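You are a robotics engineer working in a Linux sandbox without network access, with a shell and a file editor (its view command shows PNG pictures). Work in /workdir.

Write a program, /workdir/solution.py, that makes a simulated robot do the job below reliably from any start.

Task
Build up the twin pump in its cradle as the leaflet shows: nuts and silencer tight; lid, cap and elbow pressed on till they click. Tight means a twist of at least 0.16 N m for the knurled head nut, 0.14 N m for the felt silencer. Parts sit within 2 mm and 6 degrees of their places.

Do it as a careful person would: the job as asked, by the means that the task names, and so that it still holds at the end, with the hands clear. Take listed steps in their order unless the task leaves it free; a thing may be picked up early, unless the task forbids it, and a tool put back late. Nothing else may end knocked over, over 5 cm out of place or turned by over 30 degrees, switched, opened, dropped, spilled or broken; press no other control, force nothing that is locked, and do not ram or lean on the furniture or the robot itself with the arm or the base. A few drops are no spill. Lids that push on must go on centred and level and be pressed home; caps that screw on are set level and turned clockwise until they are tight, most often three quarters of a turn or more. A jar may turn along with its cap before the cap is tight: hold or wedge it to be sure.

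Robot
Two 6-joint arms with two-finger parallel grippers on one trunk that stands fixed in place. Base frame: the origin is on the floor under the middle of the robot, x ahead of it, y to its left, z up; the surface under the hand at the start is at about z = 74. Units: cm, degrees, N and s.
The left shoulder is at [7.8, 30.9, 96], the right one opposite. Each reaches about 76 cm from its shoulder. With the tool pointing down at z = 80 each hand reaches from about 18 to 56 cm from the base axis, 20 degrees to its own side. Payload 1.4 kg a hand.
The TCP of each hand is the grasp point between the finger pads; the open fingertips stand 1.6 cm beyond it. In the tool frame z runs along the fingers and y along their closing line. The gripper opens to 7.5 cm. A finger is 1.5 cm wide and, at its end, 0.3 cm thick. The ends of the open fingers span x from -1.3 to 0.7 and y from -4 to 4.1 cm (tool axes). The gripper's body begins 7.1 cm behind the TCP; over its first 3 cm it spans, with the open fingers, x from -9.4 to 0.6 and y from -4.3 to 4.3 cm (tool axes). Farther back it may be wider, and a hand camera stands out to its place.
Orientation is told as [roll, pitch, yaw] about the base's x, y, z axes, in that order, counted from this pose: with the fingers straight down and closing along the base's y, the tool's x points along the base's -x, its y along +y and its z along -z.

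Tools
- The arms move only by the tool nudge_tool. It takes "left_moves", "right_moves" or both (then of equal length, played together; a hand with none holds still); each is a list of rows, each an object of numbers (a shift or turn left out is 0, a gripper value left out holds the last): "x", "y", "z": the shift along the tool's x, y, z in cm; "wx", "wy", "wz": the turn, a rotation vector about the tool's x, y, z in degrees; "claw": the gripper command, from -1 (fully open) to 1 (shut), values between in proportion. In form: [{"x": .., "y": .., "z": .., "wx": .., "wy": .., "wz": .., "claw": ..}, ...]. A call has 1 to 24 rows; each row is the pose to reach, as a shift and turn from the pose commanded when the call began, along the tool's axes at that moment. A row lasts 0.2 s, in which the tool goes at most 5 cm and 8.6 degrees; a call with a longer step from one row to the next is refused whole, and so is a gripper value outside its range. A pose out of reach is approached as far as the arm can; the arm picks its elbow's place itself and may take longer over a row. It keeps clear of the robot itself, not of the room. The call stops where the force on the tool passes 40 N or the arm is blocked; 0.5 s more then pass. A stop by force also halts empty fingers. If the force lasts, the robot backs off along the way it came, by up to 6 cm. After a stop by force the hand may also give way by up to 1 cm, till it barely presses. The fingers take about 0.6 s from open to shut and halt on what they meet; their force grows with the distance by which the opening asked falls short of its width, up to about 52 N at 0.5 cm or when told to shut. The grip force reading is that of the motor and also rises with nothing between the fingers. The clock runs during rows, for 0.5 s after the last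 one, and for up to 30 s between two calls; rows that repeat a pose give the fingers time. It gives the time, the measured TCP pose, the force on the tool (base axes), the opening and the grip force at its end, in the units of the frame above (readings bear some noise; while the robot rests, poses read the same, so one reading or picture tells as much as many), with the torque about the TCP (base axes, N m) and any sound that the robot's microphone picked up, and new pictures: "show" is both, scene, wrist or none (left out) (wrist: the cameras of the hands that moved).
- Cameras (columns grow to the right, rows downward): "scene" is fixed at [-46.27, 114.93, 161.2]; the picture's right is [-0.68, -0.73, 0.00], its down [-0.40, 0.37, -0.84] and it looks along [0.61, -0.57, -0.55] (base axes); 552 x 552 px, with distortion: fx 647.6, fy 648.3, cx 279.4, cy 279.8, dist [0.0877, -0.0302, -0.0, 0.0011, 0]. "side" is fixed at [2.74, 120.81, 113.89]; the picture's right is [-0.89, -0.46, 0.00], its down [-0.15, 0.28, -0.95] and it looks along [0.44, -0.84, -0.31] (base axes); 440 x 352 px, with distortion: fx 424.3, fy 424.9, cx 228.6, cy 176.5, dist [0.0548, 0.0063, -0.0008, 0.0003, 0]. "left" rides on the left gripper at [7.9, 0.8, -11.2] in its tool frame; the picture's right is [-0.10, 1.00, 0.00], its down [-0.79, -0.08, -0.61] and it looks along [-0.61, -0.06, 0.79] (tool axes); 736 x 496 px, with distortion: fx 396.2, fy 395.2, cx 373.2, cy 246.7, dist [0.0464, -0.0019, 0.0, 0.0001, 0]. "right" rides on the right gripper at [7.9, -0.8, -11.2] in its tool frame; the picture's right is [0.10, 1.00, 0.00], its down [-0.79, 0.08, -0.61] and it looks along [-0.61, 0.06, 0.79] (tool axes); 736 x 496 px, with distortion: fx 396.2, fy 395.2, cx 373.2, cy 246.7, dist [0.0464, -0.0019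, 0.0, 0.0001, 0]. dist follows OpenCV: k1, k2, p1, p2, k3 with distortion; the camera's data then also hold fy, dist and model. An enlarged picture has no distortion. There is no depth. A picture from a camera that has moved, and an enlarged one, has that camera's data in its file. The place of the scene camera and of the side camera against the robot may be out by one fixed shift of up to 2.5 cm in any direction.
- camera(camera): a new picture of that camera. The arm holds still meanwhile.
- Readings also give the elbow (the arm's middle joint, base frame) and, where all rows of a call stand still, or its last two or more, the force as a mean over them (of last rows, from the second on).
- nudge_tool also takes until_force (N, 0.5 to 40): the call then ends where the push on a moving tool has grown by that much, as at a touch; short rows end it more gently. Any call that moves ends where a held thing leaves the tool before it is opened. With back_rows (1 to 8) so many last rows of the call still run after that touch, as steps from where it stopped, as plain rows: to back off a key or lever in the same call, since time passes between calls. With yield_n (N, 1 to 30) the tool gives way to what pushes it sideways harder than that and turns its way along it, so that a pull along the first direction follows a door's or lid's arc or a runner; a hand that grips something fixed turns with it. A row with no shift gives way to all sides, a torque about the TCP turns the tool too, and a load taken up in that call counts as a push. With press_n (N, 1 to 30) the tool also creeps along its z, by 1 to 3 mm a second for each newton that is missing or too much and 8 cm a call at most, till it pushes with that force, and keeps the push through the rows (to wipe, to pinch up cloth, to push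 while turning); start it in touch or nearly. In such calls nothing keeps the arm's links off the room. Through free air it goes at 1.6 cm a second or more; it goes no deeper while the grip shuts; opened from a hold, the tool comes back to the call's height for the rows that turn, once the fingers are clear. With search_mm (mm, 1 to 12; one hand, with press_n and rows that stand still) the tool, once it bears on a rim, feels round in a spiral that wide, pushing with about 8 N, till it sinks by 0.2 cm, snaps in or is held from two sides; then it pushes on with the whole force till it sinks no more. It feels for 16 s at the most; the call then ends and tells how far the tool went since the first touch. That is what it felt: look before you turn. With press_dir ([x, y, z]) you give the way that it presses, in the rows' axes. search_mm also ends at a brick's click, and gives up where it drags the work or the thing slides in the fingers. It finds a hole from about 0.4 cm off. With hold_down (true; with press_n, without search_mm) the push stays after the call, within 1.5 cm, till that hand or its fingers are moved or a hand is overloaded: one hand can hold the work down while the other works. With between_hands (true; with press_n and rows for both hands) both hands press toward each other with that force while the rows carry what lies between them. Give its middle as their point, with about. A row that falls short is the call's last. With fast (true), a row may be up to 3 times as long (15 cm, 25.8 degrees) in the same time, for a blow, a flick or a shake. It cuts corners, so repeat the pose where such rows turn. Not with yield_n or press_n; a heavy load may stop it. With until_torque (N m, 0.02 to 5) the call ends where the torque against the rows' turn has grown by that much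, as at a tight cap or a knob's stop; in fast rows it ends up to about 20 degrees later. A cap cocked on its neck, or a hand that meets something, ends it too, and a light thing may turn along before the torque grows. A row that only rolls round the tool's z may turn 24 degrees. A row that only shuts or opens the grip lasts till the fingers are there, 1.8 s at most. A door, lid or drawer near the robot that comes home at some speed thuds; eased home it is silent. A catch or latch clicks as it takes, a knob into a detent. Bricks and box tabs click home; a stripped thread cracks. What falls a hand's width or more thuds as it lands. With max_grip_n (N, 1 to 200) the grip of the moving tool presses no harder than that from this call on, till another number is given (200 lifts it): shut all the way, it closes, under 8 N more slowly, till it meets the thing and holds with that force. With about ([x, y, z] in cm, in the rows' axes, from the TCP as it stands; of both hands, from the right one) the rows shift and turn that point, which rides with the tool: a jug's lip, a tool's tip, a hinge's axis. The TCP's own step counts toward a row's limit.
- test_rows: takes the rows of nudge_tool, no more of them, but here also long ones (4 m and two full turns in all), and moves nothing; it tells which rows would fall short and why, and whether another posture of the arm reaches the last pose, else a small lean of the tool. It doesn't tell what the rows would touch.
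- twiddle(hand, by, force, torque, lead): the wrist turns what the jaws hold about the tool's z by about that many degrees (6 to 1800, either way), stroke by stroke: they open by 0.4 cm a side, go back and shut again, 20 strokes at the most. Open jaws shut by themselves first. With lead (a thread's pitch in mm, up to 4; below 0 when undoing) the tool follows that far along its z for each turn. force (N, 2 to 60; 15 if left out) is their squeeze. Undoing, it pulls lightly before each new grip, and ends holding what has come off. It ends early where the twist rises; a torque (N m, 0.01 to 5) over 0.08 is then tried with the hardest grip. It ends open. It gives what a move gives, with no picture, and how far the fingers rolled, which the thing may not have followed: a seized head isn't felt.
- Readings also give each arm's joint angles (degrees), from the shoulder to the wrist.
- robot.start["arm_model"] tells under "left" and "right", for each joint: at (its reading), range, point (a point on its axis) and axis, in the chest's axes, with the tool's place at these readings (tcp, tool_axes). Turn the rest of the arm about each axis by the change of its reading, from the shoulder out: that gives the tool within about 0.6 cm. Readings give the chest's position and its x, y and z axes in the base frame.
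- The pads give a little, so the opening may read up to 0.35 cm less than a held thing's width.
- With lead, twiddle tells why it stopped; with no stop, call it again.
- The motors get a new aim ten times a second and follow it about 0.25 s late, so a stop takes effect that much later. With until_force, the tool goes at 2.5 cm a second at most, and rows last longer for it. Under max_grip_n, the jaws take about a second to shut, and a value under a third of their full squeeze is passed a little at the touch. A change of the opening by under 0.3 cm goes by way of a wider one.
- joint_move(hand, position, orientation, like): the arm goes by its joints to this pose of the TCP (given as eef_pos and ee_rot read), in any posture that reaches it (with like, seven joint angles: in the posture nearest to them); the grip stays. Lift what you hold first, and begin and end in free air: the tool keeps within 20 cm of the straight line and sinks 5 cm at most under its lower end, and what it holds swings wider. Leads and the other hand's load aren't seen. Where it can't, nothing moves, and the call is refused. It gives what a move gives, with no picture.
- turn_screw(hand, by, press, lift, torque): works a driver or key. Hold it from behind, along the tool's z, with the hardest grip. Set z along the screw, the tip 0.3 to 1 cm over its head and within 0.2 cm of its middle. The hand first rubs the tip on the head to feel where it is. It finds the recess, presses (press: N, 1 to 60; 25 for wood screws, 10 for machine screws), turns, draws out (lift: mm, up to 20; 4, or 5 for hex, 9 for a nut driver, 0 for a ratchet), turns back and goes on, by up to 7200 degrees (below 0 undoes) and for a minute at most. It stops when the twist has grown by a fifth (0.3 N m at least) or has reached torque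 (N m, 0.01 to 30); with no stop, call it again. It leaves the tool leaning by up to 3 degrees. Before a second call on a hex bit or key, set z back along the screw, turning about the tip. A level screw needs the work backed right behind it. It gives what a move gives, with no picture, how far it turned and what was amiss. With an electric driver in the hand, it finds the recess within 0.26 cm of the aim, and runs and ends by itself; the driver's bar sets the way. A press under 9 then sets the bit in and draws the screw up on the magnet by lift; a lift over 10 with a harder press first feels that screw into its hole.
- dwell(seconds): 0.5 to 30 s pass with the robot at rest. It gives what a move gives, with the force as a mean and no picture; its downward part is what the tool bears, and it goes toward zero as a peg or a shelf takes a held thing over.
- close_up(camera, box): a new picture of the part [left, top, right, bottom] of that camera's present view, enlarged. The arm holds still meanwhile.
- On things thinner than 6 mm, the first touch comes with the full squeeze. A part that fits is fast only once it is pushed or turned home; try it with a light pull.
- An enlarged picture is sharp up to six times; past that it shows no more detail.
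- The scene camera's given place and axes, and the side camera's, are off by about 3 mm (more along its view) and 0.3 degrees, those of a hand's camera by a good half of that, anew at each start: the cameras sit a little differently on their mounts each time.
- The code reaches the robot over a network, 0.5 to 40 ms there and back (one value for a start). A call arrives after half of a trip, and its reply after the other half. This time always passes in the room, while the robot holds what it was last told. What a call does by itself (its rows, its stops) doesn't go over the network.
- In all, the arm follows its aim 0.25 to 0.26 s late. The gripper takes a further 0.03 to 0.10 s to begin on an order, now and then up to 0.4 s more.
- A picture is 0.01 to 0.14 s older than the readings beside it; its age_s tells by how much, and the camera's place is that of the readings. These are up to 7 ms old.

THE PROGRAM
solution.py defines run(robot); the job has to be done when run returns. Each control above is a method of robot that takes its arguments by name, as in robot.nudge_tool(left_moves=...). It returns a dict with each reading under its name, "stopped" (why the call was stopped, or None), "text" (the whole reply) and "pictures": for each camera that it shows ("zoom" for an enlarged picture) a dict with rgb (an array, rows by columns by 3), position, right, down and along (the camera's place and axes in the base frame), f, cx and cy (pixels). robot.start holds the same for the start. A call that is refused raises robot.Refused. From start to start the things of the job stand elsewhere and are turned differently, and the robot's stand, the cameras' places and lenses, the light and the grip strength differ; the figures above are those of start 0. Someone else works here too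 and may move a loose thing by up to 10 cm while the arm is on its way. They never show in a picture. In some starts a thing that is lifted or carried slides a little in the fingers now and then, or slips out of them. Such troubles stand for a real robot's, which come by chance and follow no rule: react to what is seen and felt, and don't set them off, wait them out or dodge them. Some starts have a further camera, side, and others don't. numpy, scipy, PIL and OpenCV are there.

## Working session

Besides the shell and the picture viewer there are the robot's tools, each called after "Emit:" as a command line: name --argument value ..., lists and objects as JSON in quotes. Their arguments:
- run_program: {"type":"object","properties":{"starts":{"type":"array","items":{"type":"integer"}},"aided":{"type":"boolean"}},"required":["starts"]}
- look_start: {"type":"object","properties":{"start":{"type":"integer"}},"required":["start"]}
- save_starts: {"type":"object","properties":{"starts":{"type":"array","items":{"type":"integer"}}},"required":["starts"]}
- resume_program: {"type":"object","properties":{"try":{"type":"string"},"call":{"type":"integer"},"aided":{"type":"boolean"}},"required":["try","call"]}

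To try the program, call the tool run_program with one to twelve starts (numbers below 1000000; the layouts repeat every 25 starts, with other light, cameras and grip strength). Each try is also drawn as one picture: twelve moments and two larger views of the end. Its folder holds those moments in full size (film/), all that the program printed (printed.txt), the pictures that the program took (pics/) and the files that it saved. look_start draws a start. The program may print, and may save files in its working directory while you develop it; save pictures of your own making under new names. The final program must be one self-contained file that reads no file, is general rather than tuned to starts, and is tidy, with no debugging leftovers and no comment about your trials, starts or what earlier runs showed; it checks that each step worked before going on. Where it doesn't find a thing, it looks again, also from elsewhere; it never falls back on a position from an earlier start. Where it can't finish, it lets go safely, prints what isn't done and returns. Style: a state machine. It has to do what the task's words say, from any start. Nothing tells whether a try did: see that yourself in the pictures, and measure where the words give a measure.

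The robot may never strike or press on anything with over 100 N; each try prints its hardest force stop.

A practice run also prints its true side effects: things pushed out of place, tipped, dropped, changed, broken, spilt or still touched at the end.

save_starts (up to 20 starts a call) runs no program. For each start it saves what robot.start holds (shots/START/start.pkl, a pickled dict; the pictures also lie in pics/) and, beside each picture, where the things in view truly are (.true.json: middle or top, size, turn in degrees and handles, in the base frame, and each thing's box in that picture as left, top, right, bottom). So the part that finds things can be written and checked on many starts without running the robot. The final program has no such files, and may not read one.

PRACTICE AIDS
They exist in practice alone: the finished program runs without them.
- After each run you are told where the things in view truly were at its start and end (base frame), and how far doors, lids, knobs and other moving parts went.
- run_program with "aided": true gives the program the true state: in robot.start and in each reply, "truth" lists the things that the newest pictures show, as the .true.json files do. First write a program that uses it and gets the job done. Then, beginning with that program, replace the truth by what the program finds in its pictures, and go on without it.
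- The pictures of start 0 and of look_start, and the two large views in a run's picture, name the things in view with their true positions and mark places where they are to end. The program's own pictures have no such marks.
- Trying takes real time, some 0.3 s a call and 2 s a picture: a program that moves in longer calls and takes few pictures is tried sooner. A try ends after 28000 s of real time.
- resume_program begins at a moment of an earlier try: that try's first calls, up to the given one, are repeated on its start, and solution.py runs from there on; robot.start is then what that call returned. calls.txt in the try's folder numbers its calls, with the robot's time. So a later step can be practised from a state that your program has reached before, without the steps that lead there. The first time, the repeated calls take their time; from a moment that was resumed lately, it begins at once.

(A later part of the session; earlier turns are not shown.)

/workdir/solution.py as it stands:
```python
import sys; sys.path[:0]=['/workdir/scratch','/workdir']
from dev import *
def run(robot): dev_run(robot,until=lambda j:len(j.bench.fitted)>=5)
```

```bash
cd /workdir; ls; ls runs; cat runs/014_start22/log.txt | tail -40; tail -30 runs/014_start22/printed.txt
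```

```text
__pycache__
dev.py
devlib.py
kin.py
load.py
pics
protos.py
py
runs
scratch
shots
solution.py
src
start0
tools
003_start4
004_start2
005_start2
006_start2
007_start1
007_start12
007_start17
007_start4
008_start15
009_start1
009_start17
009_start2
009_start4
010_start2
010_start4
011_start2
011_start4
012_start2
012_start4
013_start13
013_start3
013_start30
013_start39
013_start44
013_start8
014_start22
  18   26.0    fit pump 0.83 983 [-0.21  0.69 -0.18  0.79  0.12  0.17]
  20   28.5    fit pump 0.84 910 [-0.36 -0.28  0.38 -0.16  0.24  0.02]
  24   41.6    fit pump 0.87 925 [ 0.25 -1.58 -1.66 -2.38  2.25  2.12]
  26   47.5    fit pump 0.88 1023 [ 0.34 -0.53 -0.11 -0.91 -0.46  0.54]
  28   52.3    fit pump 0.89 872 [0.03 0.34 0.29 0.28 0.04 0.5 ]
  28   52.3 SURVEY capacitor  cpu 7
  30   59.0    fit pump 0.00 0 [0. 0. 0. 0. 0. 0.]
  30   59.0    scan 3
  33   68.3    fit pump 0.96 162 [ 0.27 -0.06  0.07 -0.09 -0.11  0.01]
  33   68.3    scan 5
  37   82.6    fit pump 0.96 97 [ 0.67  0.28 -0.19  0.43 -0.8   0.13]
  37   82.6    scan 10
  39   86.1    fit pump 0.93 104 [ 0.08  0.25 -0.17  0.45 -0.04  0.02]
  39   86.1    scan 12
  41   90.3    fit pump 0.91 492 [ 0.05 -0.13 -0.03 -0.17  0.08 -0.06]
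  41   90.3    scan 16
  43   93.8    fit pump 0.82 779 [ 0.09 -0.15 -0.08 -0.23 -0.1  -0.01]
  43   93.8    scan 17
  46  101.9    fit pump 0.98 57 [ 0.04  0.06  0.02 -0.1   0.09  0.01]
  46  101.9    scan 18
  48  104.9    fit pump 0.00 0 [0. 0. 0. 0. 0. 0.]
  48  104.9    scan 18
  50  108.4    fit pump 0.00 0 [0. 0. 0. 0. 0. 0.]
  50  108.4    scan 18
  54  120.5    fit pump 0.83 309 [-0.13 -0.13 -0.38 -0.28 -0.07  0.11]
  54  120.5    scan 19
  56  123.8    fit pump 0.00 0 [0. 0. 0. 0. 0. 0.]
  56  123.8    scan 20
  56  123.8 CHOOSE capacitor  cpu 20
  56  123.8 APPROACH capacitor left capacitor at [19.8 52.6] tilt 0 cost 0.0 -> seat cpu 20
  59  131.3    fit capacitor 0.97 218 [ 0.2   0.06 -0.21 -0.01 -0.19 -0.01]
  59  131.3 TAKE capacitor  cpu 20
  61  133.0    fit capacitor 0.96 218 [ 0.01  0.11 -0.03  0.09 -0.13  0.04]
  62  134.7    settle True [-0.02  0.07 -0.07  0.45 -0.17 -0.23]
  65  136.8    settle False [ 0.11  0.05  0.02  0.13 -0.57 -0.27]
  66  137.8    grip 3.50 -> 3.45 0.00
  67  138.7    grip 0.00 -> 2.84 58.00
  68  140.6 BRING capacitor  cpu 21
  69  141.6 RECOVER capacitor  cpu 21
  69  141.6 GIVE_UP capacitor  cpu 21
bring: the arm was stopped on its way
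Not done: capacitor, lid, cap, sleeve, sleeve, valve plate, valve plate, reed valve, reed valve, gasket, gasket, black head, silver head, nut, nut, nut, nut, elbow, silencer, pipe
fitted 0 pump [37.3  26.37 74.19]
```

```bash
cd /workdir; wc -l src/*.py dev.py load.py; cat src/a_base.py src/b_vision.py
```

```text
   104 src/a_base.py
   409 src/b_vision.py
   173 src/c_parts.py
   154 src/c_parts_kinds.py
   345 src/d_arm.py
    83 src/e_route.py
   199 src/f_bench.py
   282 src/g_hand.py
   299 src/h_job.py
    74 dev.py
    22 load.py
  2144 total
"""Builds up the twin pump in its cradle with a two-armed robot.

Lengths are in cm and angles in degrees. Poses are 4 x 4 matrices.
"""
import itertools

import cv2
import numpy as np
from scipy.sparse.csgraph import dijkstra
from scipy.spatial import ConvexHull
from scipy.spatial.transform import Rotation

cv2.setNumThreads(1)

TABLE = 74.0
UP = np.array([0.0, 0.0, 1.0])
DOWNWARD = np.diag([-1.0, 1.0, -1.0])


# ---------------------------------------------------------------- geometry

def turn(vector):
    """Rotation matrix of a rotation vector."""
    return cv2.Rodrigues(np.radians(np.asarray(vector, float)))[0]


def turn_of(matrix):
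    """Rotation vector of a rotation matrix."""
    return Rotation.from_matrix(matrix[:3, :3]).as_rotvec(degrees=True)


def pose(position=(0, 0, 0), rotation=None, yaw=0.0):
    out = np.eye(4)
    out[:3, :3] = turn([0, 0, yaw]) if rotation is None else rotation
    out[:3, 3] = position
    return out


def inverse(a):
    return pose(-a[:3, :3].T @ a[:3, 3], a[:3, :3].T)


def carry(a, points):
    return np.asarray(points, float) @ a[:3, :3].T + a[:3, 3]


def shifted(a, shift):
    return pose(a[:3, 3] + shift, a[:3, :3])


def step(six):
    """Pose of a small step: three shifts and a rotation vector."""
    return pose(six[:3], turn(six[3:]))


def step_of(a):
    return np.r_[a[:3, 3], turn_of(a)]


def adjoint(a):
    """Maps a small step in the frame that `a` describes to one in its parent frame."""
    out = np.zeros((6, 6))
    out[:3, :3] = out[3:, 3:] = a[:3, :3]
    out[:3, 3:] = np.radians(np.cross(a[:3, 3], a[:3, :3].T).T)
    return out


def spread(shift, angle):
    """Covariance of a small step."""
    return np.diag(np.r_[np.broadcast_to(shift, 3), np.broadcast_to(angle, 3)].astype(float) ** 2)


def unit(v):
    return v / np.maximum(np.linalg.norm(v, axis=-1, keepdims=True), 1e-9)


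def norm(v):
    return float(np.linalg.norm(v))


def wrap(angle, period=360.0):
    return (angle + period / 2) % period - period / 2


def heading(v):
    return float(np.degrees(np.arctan2(v[1], v[0])))


def yaw_of(a):
    return heading([a[0, 0] + a[1, 1], a[1, 0] - a[0, 1]])


def tilt_of(a):
    return float(np.degrees(np.arccos(np.clip(a[2, 2], -1, 1))))


def level_dir(angle):
    return np.array([np.cos(np.radians(angle)), np.sin(np.radians(angle)), 0.0])


def leaning(yaw, tilt):
    """Rotation of a tool that points down, turned by `yaw`, with its tips swung forward by `tilt`."""
    return turn([0, 0, yaw]) @ turn([0, -tilt, 0]) @ DOWNWARD

# ---------------------------------------------------------------- shapes and their fit to pictures

def outline(length, width, radius=0.0, centre=(0, 0), corners=6):
    """Counter-clockwise corner points of a rounded rectangle."""
    points = []
    for quarter, (sx, sy) in enumerate(((1, 1), (-1, 1), (-1, -1), (1, -1))):
        for angle in np.linspace(0, np.pi / 2, corners if radius else 1) + quarter * np.pi / 2:
            points.append([sx * (length / 2 - radius) + radius * np.cos(angle),
                           sy * (width / 2 - radius) + radius * np.sin(angle)])
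    return np.array(points) + centre


def circle(radius, centre=(0, 0), corners=48):
    angles = np.arange(corners) * 2 * np.pi / corners
    return radius * np.c_[np.cos(angles), np.sin(angles)] + centre


def at_height(points, z):
    return np.c_[points, np.full(len(points), float(z))]


class Solid:
    """A convex body."""

    def __init__(self, planes, corners):
        self.planes, self.corners = planes, corners
        self.low, self.high = corners.min(0), corners.max(0)
        self.centre = (self.low + self.high) / 2
        self.radius = np.linalg.norm(corners - self.centre, axis=1).max()


class Shape:
    """Edges that show in a picture, and convex solids that hide edges."""

    def __init__(self, spacing=0.25, contrast=1.0):
        self.spacing, self.contrast = spacing, contrast
        self.points, self.tangents = np.zeros((0, 3)), np.zeros((0, 3))
        self.posts, self.solids = [], []

    def line(self, corners, closed=False):
        corners = np.array(corners, float)
        if closed:
            corners = np.r_[corners, corners[:1]]
        run = np.r_[0, np.cumsum(np.linalg.norm(np.diff(corners, axis=0), axis=1))]
        count = max(int(run[-1] / self.spacing + 0.37), 14 if closed else 2)
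        marks = (np.arange(count) + 0.5) * run[-1] / count

        def along(s):
            return np.stack([np.interp(s, run, c) for c in corners.T], 1)
        self.points = np.r_[self.points, along(marks)]
        self.tangents = np.r_[self.tangents, unit(along(marks + 0.02) - along(marks - 0.02))]
        return self

    def loop(self, points, z):
        return self.line(at_height(points, z), closed=True)

    def ring(self, radius, z, centre=(0, 0)):
        return self.loop(circle(radius, centre), z)

    def post(self, radius, start, end):
        """A round bar, of which the two flanks show."""
        self.posts.append((radius, np.array(start, float), np.array(end, float)))
        return self

    def solid(self, corners):
        corners = np.array(corners, float)
        self.solids.append(Solid(np.unique(ConvexHull(corners).equations.round(4), axis=0), corners))
        return self

    def prism(self, points, low, high):
        return self.solid(np.r_[at_height(points, low), at_height(points, high)])

    def block(self, points, low, high):
        return self.prism(points, low, high).loop(points, low).loop(points, high)

    def column(self, radius, low, high, centre=(0, 0)):
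        self.post(radius, (*centre, low), (*centre, high))
        return self.prism(circle(radius, centre, 20), low, high)

    def add(self, other, where=np.eye(4), edges=True):
        rotation, shift = where[:3, :3], where[:3, 3]
        if edges:
            self.points = np.r_[self.points, carry(where, other.points)]
            self.tangents = np.r_[self.tangents, other.tangents @ rotation.T]
            self.posts += [(r, carry(where, a), carry(where, b)) for r, a, b in other.posts]
        for solid in other.solids:
            normals = solid.planes[:, :3] @ rotation.T
            self.solids.append(Solid(np.c_[normals, solid.planes[:, 3] - normals @ shift], carry(where, solid.corners)))
        return self

    def hides(self, eye, points, grow=-0.03):
        """Tells for each point whether a solid lies between it and the eye."""
        hidden = np.zeros(len(points), bool)
        rays = points - eye
        directions = unit(rays)
        for solid in self.solids:
            planes, offset = solid.planes, solid.centre - eye
            near = np.flatnonzero(~hidden & (offset @ offset - (directions @ offset) ** 2 < (solid.radius + 0.3) ** 2))
            if not len(near):
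                continue
            rate = rays[near] @ planes[:, :3].T
            rate[np.abs(rate) < 1e-9] = 1e-9
            cross = (grow - planes[:, :3] @ eye - planes[:, 3]) / rate
            enter = np.where(rate < 0, cross, 0).max(1)
            leave = np.where(rate > 0, cross, 1).min(1)
            hidden[near] = np.maximum(enter, 0) < np.minimum(leave, 1)
        return hidden

    def edges(self, eye):
        """Points and tangents of all edges as seen from the eye, hidden ones included."""
        points, tangents = [self.points], [self.tangents]
        for radius, start, end in self.posts:
            axis = unit(end - start)
            toward = eye - start - axis * ((eye - start) @ axis)
            ratio = min(radius / max(norm(toward), 1e-6), 1.0)
            toward = unit(toward)
            count = max(int(norm(end - start) / self.spacing + 0.37), 2)
            spine = start + np.outer((np.arange(count) + 0.5) / count, end - start)
            for side in (-1, 1):
                points.append(spine + radius * (ratio * toward + side * np.sqrt(1 - ratio ** 2) * np.cross(axis, toward)))
                tangents.append(np.tile(axis, (count, 1)))
        return np.concatenate(points), np.concatenate(tangents)

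    def gaps(self, centres, radii, enough):
        """How far each ball is from the solids, at least; gaps wider than `enough` are not told apart."""
        flat = centres.reshape(-1, 3)
        radii = np.broadcast_to(radii, centres.shape[:-1]).ravel()
        gaps = np.full(len(flat), float(enough))
        low, high = flat.T - radii - enough, flat.T + radii + enough
        lowest, highest = low.min(1), high.max(1)
        for solid in self.solids:
            if (lowest > solid.high).any() or (highest < solid.low).any():
                continue
            near = np.flatnonzero((low[2] < solid.high[2]) & (low[1] < solid.high[1]) & (high[1] > solid.low[1]))
            near = near[(low[0, near] < solid.high[0]) & (high[0, near] > solid.low[0])]
            outside = (flat[near] @ solid.planes[:, :3].T + solid.planes[:, 3]).max(1)
            beyond = np.maximum(np.maximum(solid.low - flat[near], flat[near] - solid.high), 0)
            outside = np.where(outside > 0, np.maximum(outside, np.linalg.norm(beyond, axis=1)), outside)
            gaps[near] = np.minimum(gaps[near], outside - radii[near])
        return gaps.reshape(centres.shape[:-1])


class View:
    """One picture with its lens."""

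    BINS = 8

    def __init__(self, picture):
        self.rgb = np.ascontiguousarray(picture["rgb"], np.uint8)
        self.size = np.array(self.rgb.shape[1::-1])
        self.focal = np.array([picture["f"], picture.get("fy", picture["f"])], float)
        self.centre = np.array([picture["cx"], picture["cy"]], float)
        self.dist = np.array(picture.get("dist", np.zeros(5)), float)
        self.stated = pose(picture["position"], Rotation.from_matrix(
            np.c_[picture["right"], picture["down"], picture["along"]]).as_matrix())
        self._slopes = self._distances = self._colours = None

    def project(self, points):
        depth = np.maximum(points[..., 2], 0.5)
        x, y = points[..., 0] / depth, points[..., 1] / depth
        if self.dist.any():
            k1, k2, p1, p2, _ = self.dist
            r2 = np.minimum(x * x + y * y, 3.0)
            gain = 1 + r2 * (k1 + k2 * r2) + 2 * (p2 * x + p1 * y)
            x, y = x * gain + p2 * r2, y * gain + p1 * r2
        return np.stack([x * self.focal[0] + self.centre[0], y * self.focal[1] + self.centre[1]], -1)

    def rays(self, pixels):
        flat = (np.asarray(pixels, float).reshape(-1, 1, 2) - self.centre) / self.focal
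        flat = cv2.undistortPoints(flat, np.eye(3), self.dist)[:, 0]
        return np.c_[flat, np.ones(len(flat))]

    def holds(self, pixels, border=3):
        x, y = pixels[..., 0], pixels[..., 1]
        return (x > border) & (y > border) & (x < self.size[0] - 1 - border) & (y < self.size[1] - 1 - border)

    def colours(self):
        """For each colour name, how well each pixel fits it, from 0 to 1."""
        if self._colours is None:
            red, green, blue = cv2.split(cv2.GaussianBlur(self.rgb.astype(np.float32), (0, 0), 0.9))
            light = (red + green + blue) / 3 + 6
            greenness = np.minimum((green - red) / 0.42, (green - blue) / 0.2) / light
            mat = greenness > 0.55
            level = light / (np.median(light[mat]) if mat.mean() > 0.03 else 75.0)
            warmth, redness = (np.minimum(red, green) - blue) / light, (red - green) / light

            def over(value, low, high):
                return np.clip((value - low) / (high - low), 0, 1)
            maps = {"mat": over(greenness, 0.35, 0.65) * over(level, 0.25, 0.45),
                    "red": over(redness, 0.35, 0.7) * over(warmth, 0.4, 0.25),
                    "copper": over(redness, 0.2, 0.4) * over(warmth, 0.15, 0.3),
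                    "yellow": over(warmth, 0.15, 0.4) * over(redness, 0.6, 0.4) * over(redness, -0.15, -0.03),
                    "blue": over((blue - np.maximum(red, green)) / light, 0.12, 0.35)}
            maps["plain"] = 1 - np.max(list(maps.values()), 0)
            maps["dark"] = np.maximum(maps["plain"] * over(level, 1.3, 0.9), over(level, 0.7, 0.5))
            maps["light"] = maps["plain"] * over(level, 0.9, 1.3)
            maps["paper"] = over(level, 1.1, 1.5) * over((red - blue) / light, -0.12, -0.04)
            self._colours = maps
        return self._colours

    def colour(self, name, pixels):
        """How well these pixels fit a colour, or miss it if its name begins with "not"."""
        cells = np.rint(pixels.clip(0, self.size - 1)).astype(int)
        values = self.colours()[name.split()[-1]][cells[..., 1], cells[..., 0]]
        return 1 - values if name.startswith("not") else values

    def slopes(self):
        """Colour gradients along the columns and the rows, scaled so that 1 is a faint edge."""
        if self._slopes is None:
            light = cv2.GaussianBlur(np.sqrt(self.rgb.astype(np.float32) + 12), (0, 0), 0.9)
            mixed = cv2.transform(light, np.array([[.58, .58, .58], [1.2, -1.2, 0], [.6, .6, -1.2]], np.float32))
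            gx, gy = (cv2.Sobel(mixed, cv2.CV_32F, *order, scale=0.125) for order in ((1, 0), (0, 1)))
            grain = np.median(np.linalg.norm(gx[::4, ::4], axis=2))
            scale = 1 / max(0.045, 2.5 * grain)
            self._slopes = gx * scale, gy * scale
        return self._slopes

    def distances(self):
        """For each edge direction, the distance to the nearest edge of that direction, at half size."""
        if self._distances is None:
            gx, gy = self.slopes()
            xx, yy, xy = (gx * gx).sum(2), (gy * gy).sum(2), (gx * gy).sum(2)
            angle = 0.5 * np.arctan2(2 * xy, xx - yy)
            strength = np.sqrt(np.hypot(2 * xy, xx - yy)) * 100
            found = cv2.Canny(*((strength * f(angle)).clip(-3e4, 3e4).astype(np.int16) for f in (np.cos, np.sin)),
                              110, 200, L2gradient=True)
            rows, columns = np.nonzero(found)
            bins = angle[rows, columns] * self.BINS / np.pi
            maps = []
            for k in range(self.BINS):
                free = np.ones((self.size[::-1] + 1) // 2, np.uint8)
                alike = np.abs(wrap(bins - k, self.BINS)) < 0.9
                free[rows[alike] // 2, columns[alike] // 2] = 0
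                maps.append(np.minimum(cv2.distanceTransform(free, cv2.DIST_L2, 3) * 2, 255).astype(np.uint8))
            self._distances = np.array(maps)
        return self._distances

    def peaks(self, pixels, normals, reach, contrast=1.0, count=4):
        """The nearest strong edges along each normal: their offsets and their weights."""
        offsets = np.arange(-reach, reach + 1, dtype=np.float32)
        grid = (pixels[:, None] + offsets[None, :, None] * normals[:, None]).astype(np.float32)
        tangent = (normals[:, None, ::-1] * [1.5, -1.5]).astype(np.float32)
        gx, gy = (sum(cv2.remap(g, grid + k * tangent, None, cv2.INTER_LINEAR) for k in (-1, 0, 1)) / 3
                  for g in self.slopes())
        nx, ny = normals[:, 0, None, None], normals[:, 1, None, None]
        power = np.sqrt(((gx * nx + gy * ny) ** 2).sum(2))
        aside = np.sqrt(((gy * nx - gx * ny) ** 2).sum(2))
        left, middle, right = power[:, :-2], power[:, 1:-1], power[:, 2:]
        clean = np.maximum(middle - 1.6 * aside[:, 1:-1], 0)
        weight = ((middle > left) & (middle >= right)) * clean ** 2 / (clean ** 2 + 1.5 * contrast ** 2)
        weight *= 0.6 + 0.4 * middle / (middle.max(1, keepdims=True) + 1e-6)
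        place = offsets[1:-1] + 0.5 * (right - left) / np.maximum(2 * middle - left - right, 1e-6)
        best = np.argsort(-weight * np.exp(-(offsets[1:-1] / reach) ** 2), axis=1)[:, :count]
        return np.take_along_axis(place.clip(-reach, reach), best, 1), np.take_along_axis(weight, best, 1)


class Fit:
    """The pose of a shape in a camera's frame, from the edges in one picture.

    `guess` is the expected pose and `doubt` its covariance, as a step in the shape's frame.
    `cover` holds solids, in the camera's frame, that may hide the shape.
    """

    def __init__(self, view, shape, guess, doubt, cover=None):
        self.view, self.shape, self.cover = view, shape, cover
        self.guess, self.doubt = guess, doubt
        self.pose, self.info = guess, np.zeros((6, 6))
        self.score, self.count, self.rank = 0.0, 0, -9.0
        self.measured = np.zeros(6)

    def visible(self, where):
        eye = inverse(where)[:3, 3]
        points, tangents = self.shape.edges(eye)
        seen = carry(where, points)
        keep = np.flatnonzero((seen[:, 2] > 2) & self.view.holds(self.view.project(seen)))
        keep = keep[~self.shape.hides(eye, points[keep])]
        if self.cover is not None:
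            keep = keep[~self.cover.hides(np.zeros(3), seen[keep], 0.06)]
        return points[keep], tangents[keep]

    def linearise(self, where, points, tangents):
        """Pixels of the edge points, their normals, and how the pixels move with a step."""
        seen = carry(where, points)
        pixels = self.view.project(seen)
        by_shift = np.stack([(self.view.project(seen + 0.01 * axis) - pixels) / 0.01 for axis in where[:3, :3].T], 2)
        by_turn = np.radians(np.cross(points[:, None], by_shift))
        normals = unit(np.einsum("nij,nj->ni", by_shift, tangents))[:, ::-1] * [1, -1]
        return pixels, normals, np.concatenate([by_shift, by_turn], 2)

    def search(self, keep=3, tries=1500):
        """Scatters poses over the doubt and returns those that lie best on the picture's edges."""
        points, tangents = self.visible(self.guess)
        if len(points) < 12:
            return []
        random = np.random.default_rng(0)
        some = random.permutation(len(points))[:160]
        points, tangents = points[some], tangents[some]
        _, normals, moves = self.linearise(self.guess, points, tangents)
        root = np.linalg.cholesky(self.doubt)
        _, gains, axes = np.linalg.svd((moves @ root).reshape(-1, 6) / np.sqrt(len(points)), full_matrices=False)
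        maps = self.view.distances()
        bins = np.rint(np.arctan2(normals[:, 1], normals[:, 0]) * View.BINS / np.pi).astype(int) % View.BINS
        draws = np.r_[np.zeros((1, 6)), random.normal(size=(tries, 6)) * 1.2]
        blur = max(gains[0] * 0.5, 4.0)
        while True:
            steps = draws @ axes @ root.T
            moved = points @ Rotation.from_rotvec(steps[:, 3:], degrees=True).as_matrix().transpose(0, 2, 1)
            pixels = self.view.project(carry(self.guess, moved + steps[:, None, :3]))
            cell = (pixels.clip(0, self.view.size - 1) / 2).astype(int)
            miss = np.where(self.view.holds(pixels), maps[bins, cell[..., 1], cell[..., 0]] / blur, 0.8)
            cost = np.minimum(miss, 1).mean(1) + 0.003 * (draws ** 2).sum(1)
            order = np.argsort(cost)
            if blur <= 4.0:
                break
            blur = max(blur * 0.55, 4.0)
            parents = draws[order[:40]]
            jitter = random.normal(size=(tries // 2, 6)) * np.minimum(0.6 * blur / gains, 0.5)
            draws = np.r_[parents, parents[np.arange(tries // 2) % 40] + jitter]
        chosen = []
        for k in order[:200]:
            if len(chosen) < keep and all(norm((draws[k] - draws[j]) * gains) > 5 for j in chosen):
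                chosen.append(k)
        return [self.guess @ step(steps[k]) for k in chosen]

    def refine(self, where, blurs=(4.0, 2.2, 1.2)):
        """Pulls the edges onto the picture from this pose, and keeps the result if it is the best so far."""
        stiffness = np.linalg.inv(self.doubt)
        points, tangents = self.visible(where)
        for blur in blurs:
            if blur == blurs[-1]:
                points, tangents = self.visible(where)
            if len(points) < 12:
                return self
            pixels, normals, moves = self.linearise(where, points, tangents)
            rows = np.einsum("ni,nij->nj", normals, moves)
            places, weights = self.view.peaks(pixels, normals, int(3 * blur + 3), self.shape.contrast)
            offset, change = step_of(inverse(self.guess) @ where), np.zeros(6)
            for _ in range(6):
                miss = places - (rows @ change)[:, None]
                match = weights * np.exp(-0.5 * (miss / blur) ** 2)
                share = match / (match.sum(1, keepdims=True) + 0.15)
                scale = min(1.0, 60 / len(points)) / blur ** 2
                info = scale * rows.T @ (rows * share.sum(1)[:, None])
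                pull = scale * rows.T @ (share * places).sum(1)
                change = np.linalg.solve(info + stiffness, pull - stiffness @ offset)
            where = where @ step(change)
        score = float(np.minimum(match.max(1) / 0.6, 1).mean())
        total = offset + change
        rank = score * len(points) / (len(points) + 15) - 0.003 * total @ stiffness @ total
        if rank > self.rank:
            self.pose, self.info, self.score, self.count, self.rank = where, info, score, len(points), rank
            self.measured = pull + info @ offset
        return self

    def run(self, keep=3, tries=1500):
        self.refine(self.guess)
        for start in self.search(keep, tries) if keep else ():
            self.refine(start)
        return self.temper() if self.count else self

    def temper(self):
        """Allows for small errors of the shape's own measures, which tell most on its distance."""
        eye = inverse(self.pose)[:3, 3]
        points = self.visible(self.pose)[0]
        if len(points):
            size = max(np.sqrt(points.var(0).sum()), 0.5)
            ray = np.r_[eye - points.mean(0), 0, 0, 0] * 0.01 / size
            damping = np.linalg.inv(np.eye(6) + self.info @ (np.outer(ray, ray) + spread(0.005, 0.3 / size)))
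            self.info, self.measured = damping @ self.info, damping @ self.measured
            self.pose = self.guess @ step(self.left @ self.measured)
        return self

    @property
    def left(self):
        """The covariance of the fitted pose."""
        return np.linalg.inv(self.info + np.linalg.inv(self.doubt))

    @property
    def offset(self):
        return step_of(inverse(self.guess) @ self.pose)




class Paint:
    """The colours of a thing: groups of points in its frame, each with the colour that should show there.

    A group may hold several sets of points; each of its points then needs the colour in one set only.
    """

    def __init__(self, *groups):
        self.groups = [(name, np.array(sets, float), enough) for name, enough, *sets in groups]

    def match(self, view, poses, hidden=None):
        """For poses in the camera's frame: how well the worst group fits, and the share of points in view."""
        worst, shown = np.ones(len(poses)), np.ones(len(poses))
        for name, sets, enough in self.groups:
            alive = np.flatnonzero(worst > 0.3)
            points = sets @ poses[alive, None, :3, :3].transpose(0, 1, 3, 2) + poses[alive, None, None, :3, 3]
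            pixels = view.project(points)
            seen = view.holds(pixels) & (points[..., 2] > 3)
            if hidden is not None:
                cells = pixels.clip(0, view.size - 1).astype(int)
                seen &= ~hidden[cells[..., 1], cells[..., 0]]
            values, seen = view.colour(name, pixels).max(1), seen.all(1)
            mean = (values * seen).sum(1) / np.maximum(seen.sum(1), 1)
            worst[alive] = np.minimum(worst[alive], np.minimum(mean / enough, 1) * (0.85 + 0.15 * mean))
            shown[alive] = np.minimum(shown[alive], seen.mean(1))
        return worst, shown
```

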